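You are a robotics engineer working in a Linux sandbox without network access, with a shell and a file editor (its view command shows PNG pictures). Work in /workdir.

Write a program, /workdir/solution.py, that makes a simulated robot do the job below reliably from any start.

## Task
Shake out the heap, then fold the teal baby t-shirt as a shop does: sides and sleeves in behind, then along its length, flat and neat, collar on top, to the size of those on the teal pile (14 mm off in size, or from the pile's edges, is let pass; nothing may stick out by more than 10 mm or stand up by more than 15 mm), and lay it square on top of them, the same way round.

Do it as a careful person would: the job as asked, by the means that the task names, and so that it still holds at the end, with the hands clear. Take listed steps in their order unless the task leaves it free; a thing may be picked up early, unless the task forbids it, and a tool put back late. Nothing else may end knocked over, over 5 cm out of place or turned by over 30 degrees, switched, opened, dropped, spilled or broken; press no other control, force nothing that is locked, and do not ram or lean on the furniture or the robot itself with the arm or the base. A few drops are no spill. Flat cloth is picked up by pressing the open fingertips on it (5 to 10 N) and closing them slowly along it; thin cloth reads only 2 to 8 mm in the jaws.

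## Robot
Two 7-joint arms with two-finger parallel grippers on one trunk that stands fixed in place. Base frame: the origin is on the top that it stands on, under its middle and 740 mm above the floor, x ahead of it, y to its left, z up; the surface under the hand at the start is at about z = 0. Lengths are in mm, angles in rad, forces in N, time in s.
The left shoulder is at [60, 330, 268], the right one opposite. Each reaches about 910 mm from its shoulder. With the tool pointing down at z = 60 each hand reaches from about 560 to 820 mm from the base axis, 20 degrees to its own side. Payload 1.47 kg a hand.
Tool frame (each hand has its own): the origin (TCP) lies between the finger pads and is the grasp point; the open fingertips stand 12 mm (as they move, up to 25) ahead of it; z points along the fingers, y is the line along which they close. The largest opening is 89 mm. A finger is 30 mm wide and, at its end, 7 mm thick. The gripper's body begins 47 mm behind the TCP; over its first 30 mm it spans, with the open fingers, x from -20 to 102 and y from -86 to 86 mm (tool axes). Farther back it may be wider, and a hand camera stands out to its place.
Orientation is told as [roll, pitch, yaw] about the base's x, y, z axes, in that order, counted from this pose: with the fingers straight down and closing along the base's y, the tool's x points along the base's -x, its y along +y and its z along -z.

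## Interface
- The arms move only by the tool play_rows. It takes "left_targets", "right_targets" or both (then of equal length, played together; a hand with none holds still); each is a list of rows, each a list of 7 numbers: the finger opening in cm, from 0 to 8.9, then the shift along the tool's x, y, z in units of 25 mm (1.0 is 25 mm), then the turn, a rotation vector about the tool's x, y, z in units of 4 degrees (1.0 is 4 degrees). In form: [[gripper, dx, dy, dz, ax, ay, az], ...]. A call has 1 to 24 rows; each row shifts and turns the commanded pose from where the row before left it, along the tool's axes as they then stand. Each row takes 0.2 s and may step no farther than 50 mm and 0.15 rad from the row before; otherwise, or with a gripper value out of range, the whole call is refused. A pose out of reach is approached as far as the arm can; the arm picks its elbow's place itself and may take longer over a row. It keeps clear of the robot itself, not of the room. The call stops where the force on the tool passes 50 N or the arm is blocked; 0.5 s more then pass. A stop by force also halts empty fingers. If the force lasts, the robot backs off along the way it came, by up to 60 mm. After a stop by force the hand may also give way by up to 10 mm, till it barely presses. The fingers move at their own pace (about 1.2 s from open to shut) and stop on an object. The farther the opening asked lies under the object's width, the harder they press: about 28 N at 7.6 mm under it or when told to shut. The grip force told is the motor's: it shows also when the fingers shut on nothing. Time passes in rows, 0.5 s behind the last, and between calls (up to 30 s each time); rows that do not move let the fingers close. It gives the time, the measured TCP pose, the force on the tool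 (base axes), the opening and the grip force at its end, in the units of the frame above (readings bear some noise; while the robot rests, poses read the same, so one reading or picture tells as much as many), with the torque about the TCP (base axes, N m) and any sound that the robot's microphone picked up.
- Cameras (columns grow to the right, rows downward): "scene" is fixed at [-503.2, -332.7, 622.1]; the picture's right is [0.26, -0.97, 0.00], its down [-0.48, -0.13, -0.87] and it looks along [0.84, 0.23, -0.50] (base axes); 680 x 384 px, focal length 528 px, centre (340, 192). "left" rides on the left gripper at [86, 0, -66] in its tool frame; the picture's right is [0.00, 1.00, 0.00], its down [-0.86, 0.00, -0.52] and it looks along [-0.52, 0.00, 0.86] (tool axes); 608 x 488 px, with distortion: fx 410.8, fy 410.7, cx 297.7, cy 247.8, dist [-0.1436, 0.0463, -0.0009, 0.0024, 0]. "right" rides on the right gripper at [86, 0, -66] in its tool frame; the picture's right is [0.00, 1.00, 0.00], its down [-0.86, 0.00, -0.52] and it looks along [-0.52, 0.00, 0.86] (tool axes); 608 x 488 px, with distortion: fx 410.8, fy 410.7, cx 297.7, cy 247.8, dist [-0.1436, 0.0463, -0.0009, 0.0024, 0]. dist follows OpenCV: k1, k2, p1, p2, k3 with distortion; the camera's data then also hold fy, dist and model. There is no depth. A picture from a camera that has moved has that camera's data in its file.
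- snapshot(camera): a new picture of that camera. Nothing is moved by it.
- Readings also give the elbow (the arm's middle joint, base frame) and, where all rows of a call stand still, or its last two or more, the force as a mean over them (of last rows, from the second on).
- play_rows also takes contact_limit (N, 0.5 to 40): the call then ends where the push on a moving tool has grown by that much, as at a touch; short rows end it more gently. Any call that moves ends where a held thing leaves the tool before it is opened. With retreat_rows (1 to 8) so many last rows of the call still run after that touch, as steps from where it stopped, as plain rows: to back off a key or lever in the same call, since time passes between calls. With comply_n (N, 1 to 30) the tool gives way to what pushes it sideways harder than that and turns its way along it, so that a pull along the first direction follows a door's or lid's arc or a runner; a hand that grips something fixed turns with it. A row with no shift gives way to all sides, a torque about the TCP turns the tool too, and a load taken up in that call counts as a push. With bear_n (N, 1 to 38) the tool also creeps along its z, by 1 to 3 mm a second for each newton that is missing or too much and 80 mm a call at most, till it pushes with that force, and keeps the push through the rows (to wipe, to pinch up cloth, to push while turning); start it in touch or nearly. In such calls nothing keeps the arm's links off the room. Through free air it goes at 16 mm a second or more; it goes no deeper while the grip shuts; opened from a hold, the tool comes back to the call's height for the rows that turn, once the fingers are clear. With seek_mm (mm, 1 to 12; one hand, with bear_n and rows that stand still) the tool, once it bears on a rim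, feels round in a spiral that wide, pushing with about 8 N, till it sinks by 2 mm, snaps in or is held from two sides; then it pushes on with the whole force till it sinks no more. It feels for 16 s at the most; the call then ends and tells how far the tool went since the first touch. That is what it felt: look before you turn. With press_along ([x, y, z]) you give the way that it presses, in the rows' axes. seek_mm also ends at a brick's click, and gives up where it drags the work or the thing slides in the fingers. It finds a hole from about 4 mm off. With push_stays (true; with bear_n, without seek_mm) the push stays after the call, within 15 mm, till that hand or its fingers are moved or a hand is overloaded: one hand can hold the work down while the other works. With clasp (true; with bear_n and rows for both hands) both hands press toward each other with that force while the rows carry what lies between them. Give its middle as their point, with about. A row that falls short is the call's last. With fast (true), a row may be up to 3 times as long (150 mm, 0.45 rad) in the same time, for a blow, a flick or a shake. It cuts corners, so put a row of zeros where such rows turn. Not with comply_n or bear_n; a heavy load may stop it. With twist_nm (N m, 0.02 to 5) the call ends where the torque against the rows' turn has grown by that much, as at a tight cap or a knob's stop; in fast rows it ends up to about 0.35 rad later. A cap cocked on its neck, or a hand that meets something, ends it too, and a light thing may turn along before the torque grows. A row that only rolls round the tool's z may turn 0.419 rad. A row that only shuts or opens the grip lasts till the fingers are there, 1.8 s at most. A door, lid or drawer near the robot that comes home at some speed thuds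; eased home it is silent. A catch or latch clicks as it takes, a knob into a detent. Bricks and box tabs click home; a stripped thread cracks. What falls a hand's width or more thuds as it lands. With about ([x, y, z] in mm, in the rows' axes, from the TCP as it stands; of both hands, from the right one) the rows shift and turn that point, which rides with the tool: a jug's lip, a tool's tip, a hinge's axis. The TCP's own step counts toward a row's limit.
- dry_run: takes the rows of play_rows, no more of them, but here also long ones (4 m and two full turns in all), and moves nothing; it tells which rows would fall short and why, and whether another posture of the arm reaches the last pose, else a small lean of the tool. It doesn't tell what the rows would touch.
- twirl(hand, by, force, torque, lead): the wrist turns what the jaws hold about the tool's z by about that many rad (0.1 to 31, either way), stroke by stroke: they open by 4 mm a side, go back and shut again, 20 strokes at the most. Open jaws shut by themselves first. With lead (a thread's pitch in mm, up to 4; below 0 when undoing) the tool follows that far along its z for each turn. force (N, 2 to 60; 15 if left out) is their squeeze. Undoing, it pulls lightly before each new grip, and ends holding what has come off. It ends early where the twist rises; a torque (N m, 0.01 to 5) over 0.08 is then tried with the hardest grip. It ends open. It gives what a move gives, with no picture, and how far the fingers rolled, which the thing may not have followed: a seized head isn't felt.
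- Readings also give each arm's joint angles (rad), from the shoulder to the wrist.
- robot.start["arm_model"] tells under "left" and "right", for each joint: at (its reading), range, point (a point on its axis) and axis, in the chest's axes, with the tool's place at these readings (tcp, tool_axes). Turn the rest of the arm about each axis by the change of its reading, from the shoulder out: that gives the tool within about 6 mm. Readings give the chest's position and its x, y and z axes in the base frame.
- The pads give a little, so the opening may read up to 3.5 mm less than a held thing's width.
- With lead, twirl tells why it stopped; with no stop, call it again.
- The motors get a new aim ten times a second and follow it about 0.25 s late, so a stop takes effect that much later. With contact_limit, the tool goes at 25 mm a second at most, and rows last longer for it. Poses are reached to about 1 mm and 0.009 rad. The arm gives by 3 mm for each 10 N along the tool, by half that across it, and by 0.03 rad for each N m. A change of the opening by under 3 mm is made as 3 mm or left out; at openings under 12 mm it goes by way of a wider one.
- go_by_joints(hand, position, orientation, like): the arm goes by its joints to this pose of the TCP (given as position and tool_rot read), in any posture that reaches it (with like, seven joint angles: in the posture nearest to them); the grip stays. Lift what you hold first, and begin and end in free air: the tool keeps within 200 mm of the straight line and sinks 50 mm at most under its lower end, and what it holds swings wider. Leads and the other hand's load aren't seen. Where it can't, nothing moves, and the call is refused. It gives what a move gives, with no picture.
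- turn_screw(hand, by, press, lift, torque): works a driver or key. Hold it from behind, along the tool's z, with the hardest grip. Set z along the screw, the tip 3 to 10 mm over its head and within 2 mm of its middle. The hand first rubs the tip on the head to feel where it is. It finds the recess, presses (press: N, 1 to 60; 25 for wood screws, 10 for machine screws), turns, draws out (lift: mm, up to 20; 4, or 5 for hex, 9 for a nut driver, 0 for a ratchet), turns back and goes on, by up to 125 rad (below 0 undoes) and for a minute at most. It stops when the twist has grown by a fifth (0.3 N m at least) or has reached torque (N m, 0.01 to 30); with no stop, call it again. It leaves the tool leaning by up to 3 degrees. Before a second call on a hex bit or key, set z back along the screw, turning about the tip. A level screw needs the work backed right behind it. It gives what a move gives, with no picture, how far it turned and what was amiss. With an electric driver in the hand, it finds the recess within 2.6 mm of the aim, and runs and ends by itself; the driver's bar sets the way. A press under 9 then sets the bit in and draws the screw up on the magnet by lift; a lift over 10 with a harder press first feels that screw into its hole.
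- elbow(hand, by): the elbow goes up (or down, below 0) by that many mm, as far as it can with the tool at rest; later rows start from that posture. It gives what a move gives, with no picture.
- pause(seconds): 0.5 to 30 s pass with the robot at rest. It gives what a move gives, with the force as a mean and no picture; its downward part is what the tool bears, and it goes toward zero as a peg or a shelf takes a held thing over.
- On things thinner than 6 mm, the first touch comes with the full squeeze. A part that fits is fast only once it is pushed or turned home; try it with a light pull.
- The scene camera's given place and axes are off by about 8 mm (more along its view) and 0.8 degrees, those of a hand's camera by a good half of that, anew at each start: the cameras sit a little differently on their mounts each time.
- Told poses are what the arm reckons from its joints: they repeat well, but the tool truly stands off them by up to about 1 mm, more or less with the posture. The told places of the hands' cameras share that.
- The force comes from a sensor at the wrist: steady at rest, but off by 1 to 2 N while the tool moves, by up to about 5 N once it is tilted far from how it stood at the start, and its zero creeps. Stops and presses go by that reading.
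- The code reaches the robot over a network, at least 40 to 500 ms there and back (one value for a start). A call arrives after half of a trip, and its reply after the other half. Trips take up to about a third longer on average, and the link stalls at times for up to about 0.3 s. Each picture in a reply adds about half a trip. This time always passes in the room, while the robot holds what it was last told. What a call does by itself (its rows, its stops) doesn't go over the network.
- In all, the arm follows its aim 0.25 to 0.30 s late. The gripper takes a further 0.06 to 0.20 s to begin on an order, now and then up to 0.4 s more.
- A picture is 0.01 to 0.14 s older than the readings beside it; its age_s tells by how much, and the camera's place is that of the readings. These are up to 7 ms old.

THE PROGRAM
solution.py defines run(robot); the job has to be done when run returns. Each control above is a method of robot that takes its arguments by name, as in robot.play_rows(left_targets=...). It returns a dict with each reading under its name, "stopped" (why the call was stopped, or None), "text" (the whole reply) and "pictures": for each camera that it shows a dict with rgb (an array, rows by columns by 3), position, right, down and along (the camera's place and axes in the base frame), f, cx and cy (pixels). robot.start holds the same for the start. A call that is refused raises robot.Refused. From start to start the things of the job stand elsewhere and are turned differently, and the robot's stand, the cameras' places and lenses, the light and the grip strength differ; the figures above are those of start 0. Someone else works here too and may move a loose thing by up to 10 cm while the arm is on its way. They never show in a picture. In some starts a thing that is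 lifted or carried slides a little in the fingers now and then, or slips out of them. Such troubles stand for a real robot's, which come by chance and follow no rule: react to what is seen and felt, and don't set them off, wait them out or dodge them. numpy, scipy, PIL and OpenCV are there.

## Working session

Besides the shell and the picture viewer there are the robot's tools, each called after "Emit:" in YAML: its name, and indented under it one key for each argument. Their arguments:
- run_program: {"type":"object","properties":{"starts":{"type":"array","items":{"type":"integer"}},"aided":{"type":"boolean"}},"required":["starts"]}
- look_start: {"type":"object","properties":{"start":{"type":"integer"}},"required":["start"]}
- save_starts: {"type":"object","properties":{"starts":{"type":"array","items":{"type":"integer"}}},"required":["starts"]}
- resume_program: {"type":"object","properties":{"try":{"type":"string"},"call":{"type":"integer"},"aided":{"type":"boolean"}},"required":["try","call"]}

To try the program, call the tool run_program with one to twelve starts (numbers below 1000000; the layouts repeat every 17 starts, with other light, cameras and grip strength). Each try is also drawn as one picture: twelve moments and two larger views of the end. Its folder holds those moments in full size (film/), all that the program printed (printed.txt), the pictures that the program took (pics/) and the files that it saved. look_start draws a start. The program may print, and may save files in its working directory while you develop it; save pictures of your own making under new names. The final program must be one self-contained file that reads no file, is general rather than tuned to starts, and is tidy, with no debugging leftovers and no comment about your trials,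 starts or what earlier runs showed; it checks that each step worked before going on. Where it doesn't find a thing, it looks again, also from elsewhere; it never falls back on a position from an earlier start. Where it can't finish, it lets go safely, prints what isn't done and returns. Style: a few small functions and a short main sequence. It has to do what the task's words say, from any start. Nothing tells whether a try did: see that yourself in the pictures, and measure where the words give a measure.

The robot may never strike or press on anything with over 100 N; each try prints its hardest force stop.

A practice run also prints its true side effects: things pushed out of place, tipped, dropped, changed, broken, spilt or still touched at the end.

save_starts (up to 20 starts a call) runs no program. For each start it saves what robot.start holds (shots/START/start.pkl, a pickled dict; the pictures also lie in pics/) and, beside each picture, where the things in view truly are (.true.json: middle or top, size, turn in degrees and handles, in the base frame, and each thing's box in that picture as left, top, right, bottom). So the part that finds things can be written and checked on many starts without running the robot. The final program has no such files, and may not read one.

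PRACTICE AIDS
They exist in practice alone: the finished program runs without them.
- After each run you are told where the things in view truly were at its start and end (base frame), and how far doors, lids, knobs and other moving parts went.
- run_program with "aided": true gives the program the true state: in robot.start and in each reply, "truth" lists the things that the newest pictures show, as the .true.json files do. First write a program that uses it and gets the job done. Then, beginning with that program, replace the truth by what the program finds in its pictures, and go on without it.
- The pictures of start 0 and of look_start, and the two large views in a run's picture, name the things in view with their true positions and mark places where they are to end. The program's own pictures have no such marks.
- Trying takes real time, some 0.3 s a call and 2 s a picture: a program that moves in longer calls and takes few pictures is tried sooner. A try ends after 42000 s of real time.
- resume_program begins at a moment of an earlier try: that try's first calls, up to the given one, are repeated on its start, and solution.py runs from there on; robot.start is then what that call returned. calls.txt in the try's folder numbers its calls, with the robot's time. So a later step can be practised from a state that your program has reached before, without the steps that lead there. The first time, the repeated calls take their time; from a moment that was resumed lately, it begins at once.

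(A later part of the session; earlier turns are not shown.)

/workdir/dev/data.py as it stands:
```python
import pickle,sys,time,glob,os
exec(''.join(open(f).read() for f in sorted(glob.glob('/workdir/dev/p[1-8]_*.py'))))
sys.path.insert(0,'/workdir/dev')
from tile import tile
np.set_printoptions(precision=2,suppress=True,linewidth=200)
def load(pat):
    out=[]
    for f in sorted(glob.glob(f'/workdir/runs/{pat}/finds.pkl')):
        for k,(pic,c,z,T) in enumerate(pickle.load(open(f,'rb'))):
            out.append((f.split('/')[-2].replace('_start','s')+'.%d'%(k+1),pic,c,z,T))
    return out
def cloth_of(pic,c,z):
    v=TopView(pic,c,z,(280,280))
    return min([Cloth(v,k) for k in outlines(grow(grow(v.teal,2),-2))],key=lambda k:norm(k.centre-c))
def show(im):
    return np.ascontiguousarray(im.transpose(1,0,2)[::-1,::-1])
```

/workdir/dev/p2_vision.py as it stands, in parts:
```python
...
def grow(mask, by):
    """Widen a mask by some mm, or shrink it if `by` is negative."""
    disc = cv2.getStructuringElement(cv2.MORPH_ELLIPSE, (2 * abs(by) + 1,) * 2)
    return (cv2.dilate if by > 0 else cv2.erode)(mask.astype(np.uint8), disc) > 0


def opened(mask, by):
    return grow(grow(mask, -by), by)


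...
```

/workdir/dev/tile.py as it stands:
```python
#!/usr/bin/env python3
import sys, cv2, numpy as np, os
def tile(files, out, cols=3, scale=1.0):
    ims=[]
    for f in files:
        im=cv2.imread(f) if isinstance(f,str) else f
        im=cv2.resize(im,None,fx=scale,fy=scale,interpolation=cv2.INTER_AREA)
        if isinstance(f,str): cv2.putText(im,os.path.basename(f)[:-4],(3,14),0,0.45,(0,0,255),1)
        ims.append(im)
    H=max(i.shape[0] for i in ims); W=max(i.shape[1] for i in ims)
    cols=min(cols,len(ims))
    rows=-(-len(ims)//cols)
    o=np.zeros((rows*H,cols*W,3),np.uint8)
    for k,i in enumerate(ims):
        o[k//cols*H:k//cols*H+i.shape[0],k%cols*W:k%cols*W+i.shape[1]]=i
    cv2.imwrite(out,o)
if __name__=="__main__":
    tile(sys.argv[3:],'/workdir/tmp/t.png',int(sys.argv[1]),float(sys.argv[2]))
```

View /workdir/tmp/t.png

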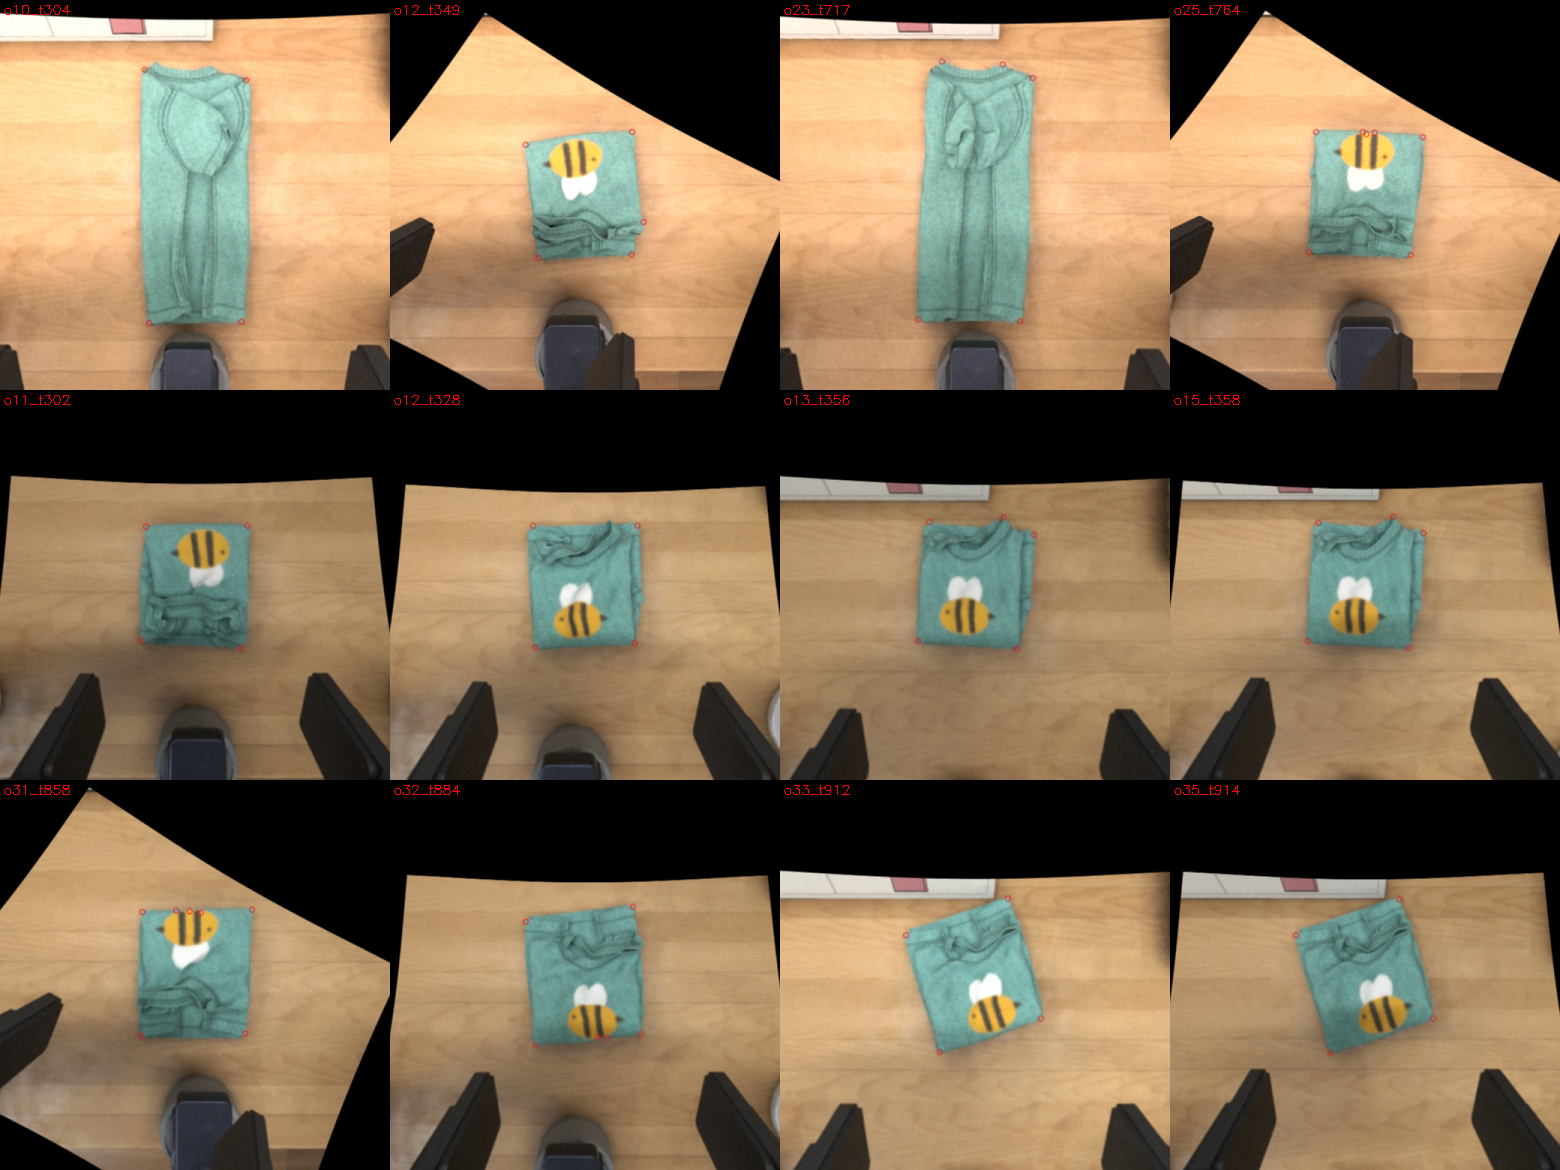

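```bash
cd /workdir
cat dev/t_half.py; cat > dev/t_wing.py <<'E'
exec(open('/workdir/dev/data.py').read())
for f in sorted(glob.glob('/workdir/runs/04[2]_*/finds.pkl')+glob.glob('/workdir/runs/03[67]_*/finds.pkl')):
    out=[]
    F=pickle.load(open(f,'rb'))
    for k,(pic,c,z,T) in enumerate(F):
        if z==12 and len(out)<1 or (k==3):
            try: cl=cloth_of(pic,c,z if z<30 else 20)
            except Exception: continue
            v=cl.view; m=opened(grow(cl.mask,-8)&(v.light>1.2*np.median(v.light[cl.mask]))&~v.teal&(v.tint<-0.03),3)
            y=cl.mask&(v.tint>0.045)
            out.append('wing n%d tint %.3f yel %.3f g %.3f L %.2f| y n%d %.2f wood %s'%(m.sum(),np.median(v.tint[m]) if m.any() else 9,np.median(v.yellowness[m]) if m.any() else 9,np.median(v.greenness[m]) if m.any() else 9,np.median(v.light[m])/np.median(v.light[cl.mask]) if m.any() else 0,y.sum(),np.median(v.tint[y]) if y.any() else 0,np.median(v.rgb[v.seen&(v.yellowness>0.07)],axis=0).astype(int)))
    print(f[14:26],*out[-1:])
    del F
E
python3 dev/t_wing.py 2>&1 | grep -v Warn; python3 dev/t_half.py 042
```

```text
exec(open('/workdir/dev/data.py').read())
import re
ims=[]
for d in [d for run in sys.argv[1:] for d in sorted(glob.glob(f'/workdir/runs/{run}_start*'),key=lambda d:int(d.split('start')[1]))]:
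    if not os.path.exists(d+'/finds.pkl'): continue
    F=pickle.load(open(d+'/finds.pkl','rb')); L=open(d+'/log.txt').read().split('\n'); k=-1; want=False
    for i,l in enumerate(L):
        if l.startswith('find'):
            c=np.array(l.split('[')[1].split(']')[0].split(),float)
            k=next(j for j in range(k+1,len(F)) if norm(F[j][1]-c)<1)
            if want and c[1]>-250:
                want=False; S=1.3
                f=Frame(c-[35,0],[-1,0]); v=TopView(F[k][0],c,15,(280,280))
                m=np.c_[-f.side/S,-f.along/S,f.place([70,100])-v.origin]
                im2=cv2.warpAffine(v.rgb[...,::-1].copy(),m,(260,190),flags=cv2.WARP_INVERSE_MAP|cv2.INTER_LINEAR)
                ims.append(np.vstack([im,im2]))
        if l.startswith('  assign') and '{' in l: plan=eval(l.split(' ',5)[5]); i0=i
        if l.startswith('hem at'):
            pic,c,z,T=F[k]; ws=[]; want=True
            for m in L[i0:i]:
                g=[x for x in re.findall(r'([lr]) cmd\[[^\]]*, (\d+)\] got\[[^\]]*\] yaw\S+ w([\d.]+) F\[-?\d+, -?\d+, (-?\d+)',m) if x[1]=='0']
                if g: ws.append(' '.join(f'{x[0]}{x[2]}' for x in g))
            S=1.3; f=Frame(np.array(T['neck'][:2])-[40,0],[1,0]); v=TopView(pic,c,8,(280,280))
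            m=np.c_[-f.side/S,-f.along/S,f.place([65,100])-v.origin]
            g=np.clip(128+v.grain(10)*500,0,255).astype(np.uint8)
            im=cv2.cvtColor(cv2.warpAffine(g,m,(260,150),flags=cv2.WARP_INVERSE_MAP|cv2.INTER_LINEAR),cv2.COLOR_GRAY2BGR)
            px=lambda p: np.round(([65,100]-f.local(np.array(p)))[...,::-1]*S).astype(np.int32)
            for h,(x,y,zz,yaw) in plan.items():
                for a,b in ((17,24),(-17,-24)):
                    cv2.polylines(im,[px(Frame([x,y],direction(yaw)).place([[-15,a],[15,a],[15,b],[-15,b]]))],True,(0,0,255),1)
            cv2.putText(im,d.split('/')[-1].replace('start',''),(3,12),0,0.45,(255,0,0),1)
            cv2.putText(im,'|'.join(ws),(3,145),0,0.42,(255,0,0),1)
tile(ims,'/workdir/tmp/t.png',7,1)
036_start306 wing n806 tint -0.126 yel 0.001 g 0.076 L 1.63| y n1530 0.12 wood [187 153 110]
036_start309 wing n838 tint -0.124 yel 0.003 g 0.080 L 1.72| y n1006 0.12 wood [137 110  79]
036_start310 wing n854 tint -0.128 yel 0.005 g 0.082 L 1.84| y n1332 0.12 wood [163 131  92]
036_start311 wing n981 tint -0.102 yel -0.000 g 0.065 L 1.54| y n621 0.11 wood [200 167 128]
036_start313 wing n885 tint -0.130 yel -0.008 g 0.077 L 1.63| y n1328 0.11 wood [176 144 104]
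036_start315 wing n844 tint -0.115 yel -0.034 g 0.073 L 1.65| y n1825 0.14 wood [155 134 108]
036_start317 wing n1242 tint -0.117 yel -0.023 g 0.075 L 1.68| y n1997 0.14 wood [165 140 110]
036_start318 wing n1174 tint -0.120 yel 0.006 g 0.076 L 1.69| y n1909 0.13 wood [167 138  99]
036_start319 wing n834 tint -0.118 yel 0.004 g 0.077 L 1.76| y n729 0.11 wood [178 143 104]
036_start320 wing n841 tint -0.119 yel -0.007 g 0.075 L 1.76| y n143 0.09 wood [172 142 106]
036_start321 wing n737 tint -0.132 yel 0.000 g 0.082 L 1.54| y n1037 0.10 wood [210 167 119]
036_start322 wing n881 tint -0.091 yel -0.006 g 0.057 L 1.59| y n506 0.11 wood [181 157 127]
037_start323 wing n883 tint -0.120 yel -0.006 g 0.075 L 1.69| y n1437 0.13 wood [157 129  96]
037_start324 wing n809 tint -0.130 yel 0.009 g 0.077 L 1.61| y n614 0.10 wood [195 155 107]
037_start325 wing n898 tint -0.120 yel -0.012 g 0.076 L 1.79| y n770 0.12 wood [154 129  98]
037_start326 wing n855 tint -0.120 yel 0.011 g 0.082 L 1.74| y n458 0.10 wood [182 143 102]
037_start327 wing n925 tint -0.120 yel -0.015 g 0.074 L 1.68| y n1678 0.14 wood [174 145 111]
037_start329 wing n847 tint -0.122 yel 0.008 g 0.074 L 1.74| y n428 0.10 wood [167 135  96]
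037_start331 wing n1049 tint -0.108 yel 0.000 g 0.069 L 1.53| y n1937 0.12 wood [184 151 115]
037_start332 wing n840 tint -0.121 yel -0.000 g 0.073 L 1.74| y n577 0.11 wood [184 151 110]
037_start333 wing n876 tint -0.121 yel -0.026 g 0.071 L 1.73| y n617 0.11 wood [134 117  90]
037_start335 wing n850 tint -0.120 yel -0.000 g 0.082 L 1.60| y n598 0.11 wood [203 161 119]
037_start336 wing n783 tint -0.124 yel 0.018 g 0.086 L 1.79| y n876 0.11 wood [161 122  86]
037_start339 wing n759 tint -0.101 yel -0.014 g 0.061 L 1.62| y n52 0.08 wood [176 152 122]
042_start341 wing n859 tint -0.120 yel 0.005 g 0.073 L 1.68| y n632 0.11 wood [170 137  99]
042_start343 wing n732 tint -0.123 yel -0.007 g 0.076 L 1.66| y n519 0.11 wood [171 144 105]
042_start344 wing n753 tint -0.116 yel 0.006 g 0.079 L 1.65| y n1925 0.13 wood [165 129  96]
042_start345 wing n965 tint -0.111 yel -0.000 g 0.069 L 1.47| y n1751 0.13 wood [205 169 128]
042_start347 wing n909 tint -0.109 yel 0.005 g 0.076 L 1.64| y n953 0.11 wood [168 133 101]
042_start349 wing n916 tint -0.120 yel 0.002 g 0.076 L 1.73| y n1497 0.13 wood [163 133  97]
042_start350 wing n0 tint 9.000 yel 9.000 g 9.000 L 0.00| y n1931 0.12 wood [223 169 121]
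042_start351 wing n798 tint -0.125 yel -0.004 g 0.082 L 1.52| y n1106 0.10 wood [199 159 118]
042_start353 wing n874 tint -0.123 yel 0.004 g 0.078 L 1.67| y n1909 0.13 wood [165 134  97]
042_start354 wing n576 tint -0.118 yel 0.017 g 0.082 L 1.68| y n1202 0.12 wood [156 118  85]
042_start355 wing n726 tint -0.133 yel 0.005 g 0.078 L 1.61| y n0 0.00 wood [182 146 101]
042_start356 wing n485 tint -0.119 yel -0.005 g 0.075 L 1.77| y n0 0.00 wood [162 133 101]
```

View /workdir/tmp/t.png

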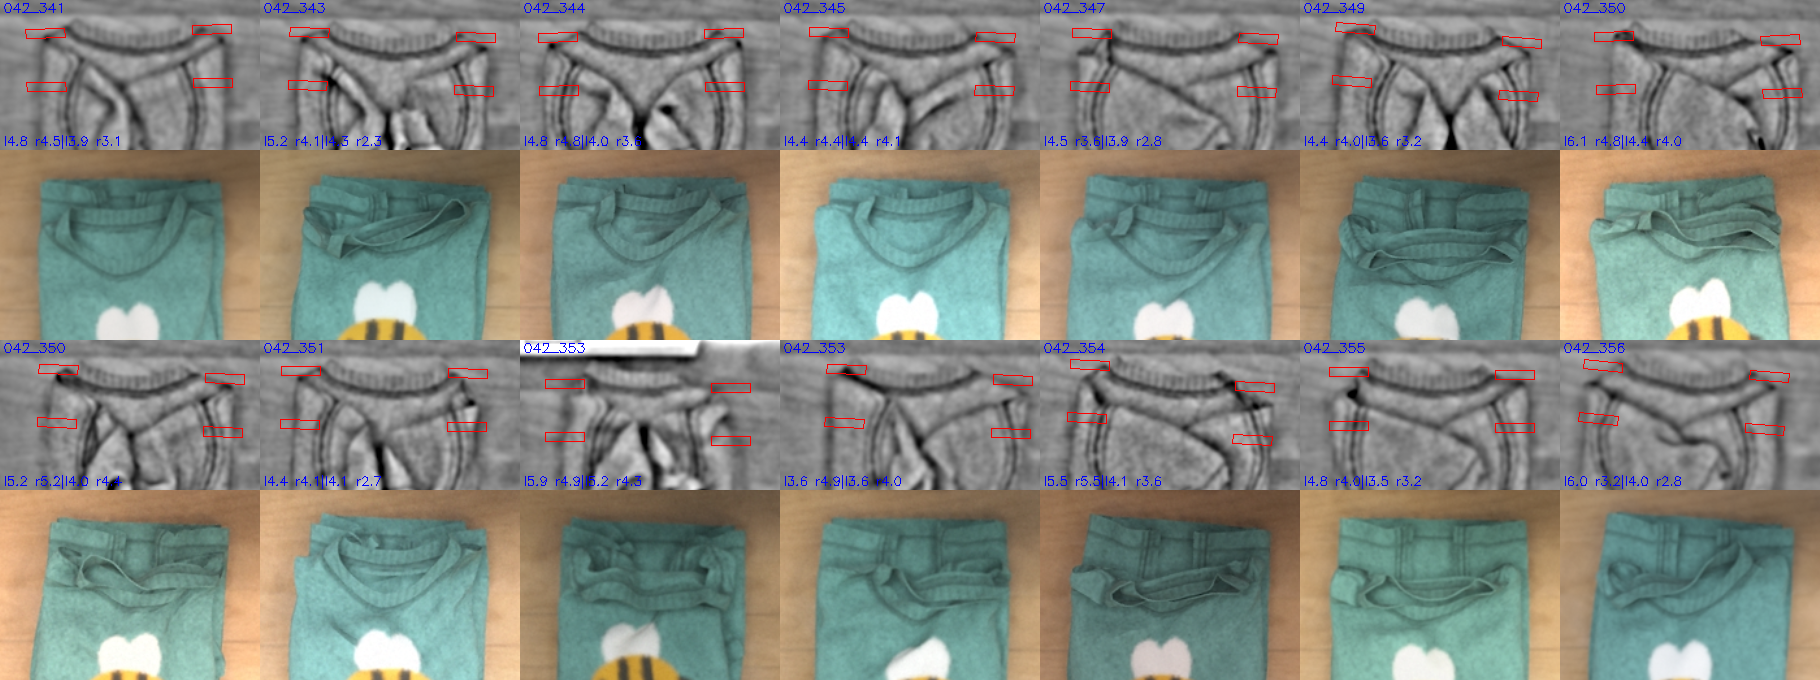

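```bash
cd /workdir; wc -l dev/p*.py; cat dev/m15.py dev/dbg.py dev/build.sh dev/final.sh
```

```text
  244 dev/p1_motion.py
  311 dev/p2_vision.py
  220 dev/p3_cell.py
  138 dev/p4_unfold.py
  165 dev/p5_fold.py
  142 dev/p6_stack.py
   38 dev/p7_main.py
   26 dev/pair.py
 1284 total
UNTIL = 1100

# ---- debugging wrappers (development only)
import time, pickle
LOG = open("log.txt", "w")
T0 = time.time()
def log(*a):
    print(*a, file=LOG, flush=True)
_move = Arms.move
LAST = [0, 0]
def _logged(self, paths, step=45.0, **o):
    try:
        _move(self, paths, step, **o)
    except Setback as e:
        log("  SETBACK", e, "|", self.reading["text"][:900].replace("\n", " "), self.reading["left_joint angles"], self.reading["right_joint angles"])
        raise
    finally:
        r = self.reading
        if r["time_s"] - LAST[0] > 8 and LAST[1] < 2:
            LAST[1] += 1
            log("  SLOW", r["text"].replace("\n", " ")[420:1300])
        LAST[0] = r["time_s"]
        log("  mv t=%.1f real=%.0f" % (r["time_s"], time.time() - T0), *["%s cmd%s got%s yaw%.0f w%.1f F%s" % (h[0], np.round(np.atleast_2d(paths[h])[-1]).astype(int).tolist(), np.round(r[h + "_position"]).astype(int).tolist(), np.degrees(r[h + "_tool_rot"][2]), r[h + "_gripper_width"], np.round(r[h + "_ft_force"]).astype(int).tolist()) for h in paths], r["stopped"] or "")
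Arms.move = _logged
COUNT = [0]
TRUTH = {}
_picture = Cell.picture
def _pic(self, hand):
    r = self.robot.snapshot(camera=hand)
    t = r.get("truth")
    for x in (t["things"] if isinstance(t, dict) else t or []):
        if x["name"].startswith("teal"):
            TRUTH.update(x)
            log("   truth", np.array(x["own_corners"]).astype(int).tolist(), [int(v) for v in x["neck"]], x["lies_open"], "top", x["top_z"], "corners", np.array(x["corners"]).astype(int).tolist())
    piles = [(np.array(x["centre"]).astype(int).tolist(), int(x["yaw"] + 90)) for x in (t["things"] if isinstance(t, dict) else t or []) if x["name"].startswith("folded")]
    if piles and piles != TRUTH.get("piles"):
        TRUTH["piles"] = piles
        log("   piles", sorted(piles, key=lambda p: -p[0][2]))
    return remounted(r["pictures"][hand], self.mount[hand])
Cell.picture = _pic
def _refusals(robot):
    go = robot.go_by_joints
    def wrapped(**k):
        try:
            return go(**k)
        except robot.Refused as e:
            log("  REFUSED", k["hand"], np.round(k["position"]), np.round(k["orientation"], 2), str(e)[:200])
            raise
    return wrapped
def draw(cloth, tag="", marks=(), lines=(), half=260):
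    v = cloth.view
    im = v.rgb[..., ::-1].copy()
    for l in lines:
        cv2.polylines(im, [np.round(np.array(l) - v.origin).astype(np.int32)], True, (255, 0, 255), 1)
    for m in marks:
        cv2.circle(im, tuple(int(c) for c in np.round(m - v.origin)), 4, (0, 0, 255), 1)
    c = np.round(cloth.centre - v.origin).astype(int)
    im = cv2.getRectSubPix(im, (2 * half, 2 * half), (float(c[0]), float(c[1])))
    COUNT[0] += 1
    cv2.imwrite("o%02d_%s.png" % (COUNT[0], tag), im.transpose(1, 0, 2)[::-1, ::-1])
def side_shot(cell, hand, tag):
    COUNT[0] += 1
    cv2.imwrite("o%02d_%s.png" % (COUNT[0], tag), cell.picture(hand)["rgb"][::-1, ::-1, ::-1])
SAVED = []
_find = Cell.find
def _found(self, near, z, height, *a):
    c = _find(self, near, z, height, *a)
    SAVED.append((c.view.picture, c.centre, z, dict(TRUTH)))
    pickle.dump(SAVED, open("finds.pkl", "wb"))
    f, mis = fit_body(c)
    log("find", COUNT[0] + 1, c.centre.round(), c.area, "whole" if c.whole else "CUT", "up" if c.face_up else "", "hem None misfit", round(mis, 1))
    draw(c, "t%.0f" % self.reading["time_s"], [c.outline[i] for i, _, _ in c.corners()], [f.place(PATTERN)] if mis < 12 else [])
    return c
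Cell.find = _found
STARTS = [[374.7, -462.1, 355.7], [433.7, -445.7, 295.3], [462.0, 34.8, 275.1], [413.5, -484.4, 287.4], [360.6, -529.4, 347.4], [367.0, -525.1, 308.3], [325.5, -423.1, 366.8], [390.4, -531.2, 339.7], [371.1, -453.5, 341.2], [383.0, -513.5, 352.3], [363.3, -536.4, 328.1], [394.2, -505.4, 332.9], [353.3, -486.7, 363.5], [356.9, -532.2, 320.0], [419.4, -484.4, 324.4], [379.1, -401.7, 312.0], [415.4, -470.9, 286.8]]
def oblique(cell, at, z):
    """side view from the right hand"""
    yaw = 90 if at[1] > -200 else 270
    p = np.array([min(max(at[0], 275), 280), at[1] + (-150 if yaw == 90 else 170)])
    cell.travel({"right": pose(p, z + 83 + 30 * (yaw == 270), wrist_yaw("right", p, yaw), OPEN, -15 * direction(yaw))})
    side_shot(cell, "right", "side")

def draw_relief(r, floor):
    col = cv2.applyColorMap(np.clip((r.height - floor) * 6, 0, 255).astype(np.uint8), cv2.COLORMAP_JET); col[~r.sure] = 0
    COUNT[0] += 1
    cv2.imwrite("o%02d_h.png" % COUNT[0], cv2.resize(col, (520, 520)).transpose(1, 0, 2)[::-1, ::-1])
    SAVED.extend((p, r.origin + 130, floor, dict(TRUTH)) for p in r.pictures)
    pickle.dump(SAVED, open("finds.pkl", "wb"))
_swing = Arms.swing
def _swung(self, hand, goal):
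    t = self.reading["time_s"]
    if not hasattr(self, "_wrapped"):
        self._wrapped = True
        try: self.robot.go_by_joints = _refusals(self.robot)
        except Exception as e: log("no wrap", e)
    try:
        _swing(self, hand, goal)
    finally:
        r = self.reading
        LAST[0] = r["time_s"]
        log("  mv swing %s %s dt%.1f J%s" % (hand, goal.round().astype(int).tolist(), r["time_s"] - t, np.round(r[hand + "_joint angles"], 1).tolist()), r["stopped"] or "")
Arms.swing = _swung
def truth_now(cell, tag, save=False):
    r = cell.robot.snapshot(camera="scene")
    t = r.get("truth")
    for x in (t["things"] if isinstance(t, dict) else t or []):
        if x["name"].startswith("teal"):
            log("T", tag, np.array(x["own_corners"]).astype(int).tolist(), [int(v) for v in x["neck"]], x["lies_open"], "top", x["top_z"])
    log("T   piles", sorted([(np.array(x["centre"]).astype(int).tolist(), int(x["yaw"] + 90)) for x in (t["things"] if isinstance(t, dict) else t or []) if x["name"].startswith("folded")], key=lambda p: -p[0][2]))
    if save:
        cv2.imwrite("s_%s.png" % tag, r["pictures"]["scene"]["rgb"][..., ::-1])

def judge(cell, cloth):
    """true corners of the shirt in the frame of the pile's top shirt"""
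    c, a = max(TRUTH.get("piles", [([200, -550, 30], 0)]), key=lambda p: p[0][2])
    f = Frame(c[:2], direction(a))
    if "corners" in TRUTH:
        log("JUDGE corners", f.local(np.array(TRUTH["corners"])[:, :2]).round().astype(int).tolist(), "own", f.local(np.array(TRUTH["own_corners"])[:, :2]).round().astype(int).tolist(),
            "neck", f.local(np.array(TRUTH["neck"][:2])).round(), "top", TRUTH["top_z"] - 40, "pile", c, a)
    im = TopView(cloth.view.picture, f.origin, 52, (200, 200))
    rgb = im.rgb[..., ::-1].copy()
    m = np.c_[-f.side * 0.5, -f.along * 0.5, f.place([130, 130]) - im.origin]
    rgb = cv2.warpAffine(rgb, m, (520, 520), flags=cv2.WARP_INVERSE_MAP | cv2.INTER_LINEAR)
    cv2.rectangle(rgb, (260 - 163, 260 - 178), (260 + 163, 260 + 178), (255, 0, 255), 1)
    COUNT[0] += 1
    cv2.imwrite("o%02d_judge.png" % COUNT[0], rgb)

class TimeUp(Exception): pass
def check_time(cell, spare=0):
    if cell.reading["time_s"] > UNTIL - spare: raise TimeUp
_run = run
def run(robot):
    try:
        _run(robot)
    except TimeUp:
        log("TIME UP")
    print("real", round(time.time() - T0))
import traceback
def save_cell(cell):
    pickle.dump(dict(mount=cell.mount, table=cell.table, room=cell.room.astype(np.float16), spot=cell.spot, pile_at=cell.pile_at), open("cell.pkl", "wb"))
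#!/bin/bash
# build.sh main.py  -> debug build
cd /workdir/dev; cat p[1-8]_*.py dbg.py "$@" > ../solution.py; python3 -c "import ast;ast.parse(open('/workdir/solution.py').read())"
python3 /workdir/dev/names.py
#!/bin/bash
# final.sh -> tidy solution.py
cd /workdir/dev; cat p[1-8]_*.py | grep -vE '^\s*(log|truth_now|judge|draw_relief|check_time|save_cell)\(' > ../solution.py; python3 names.py; wc -l ../solution.py
```

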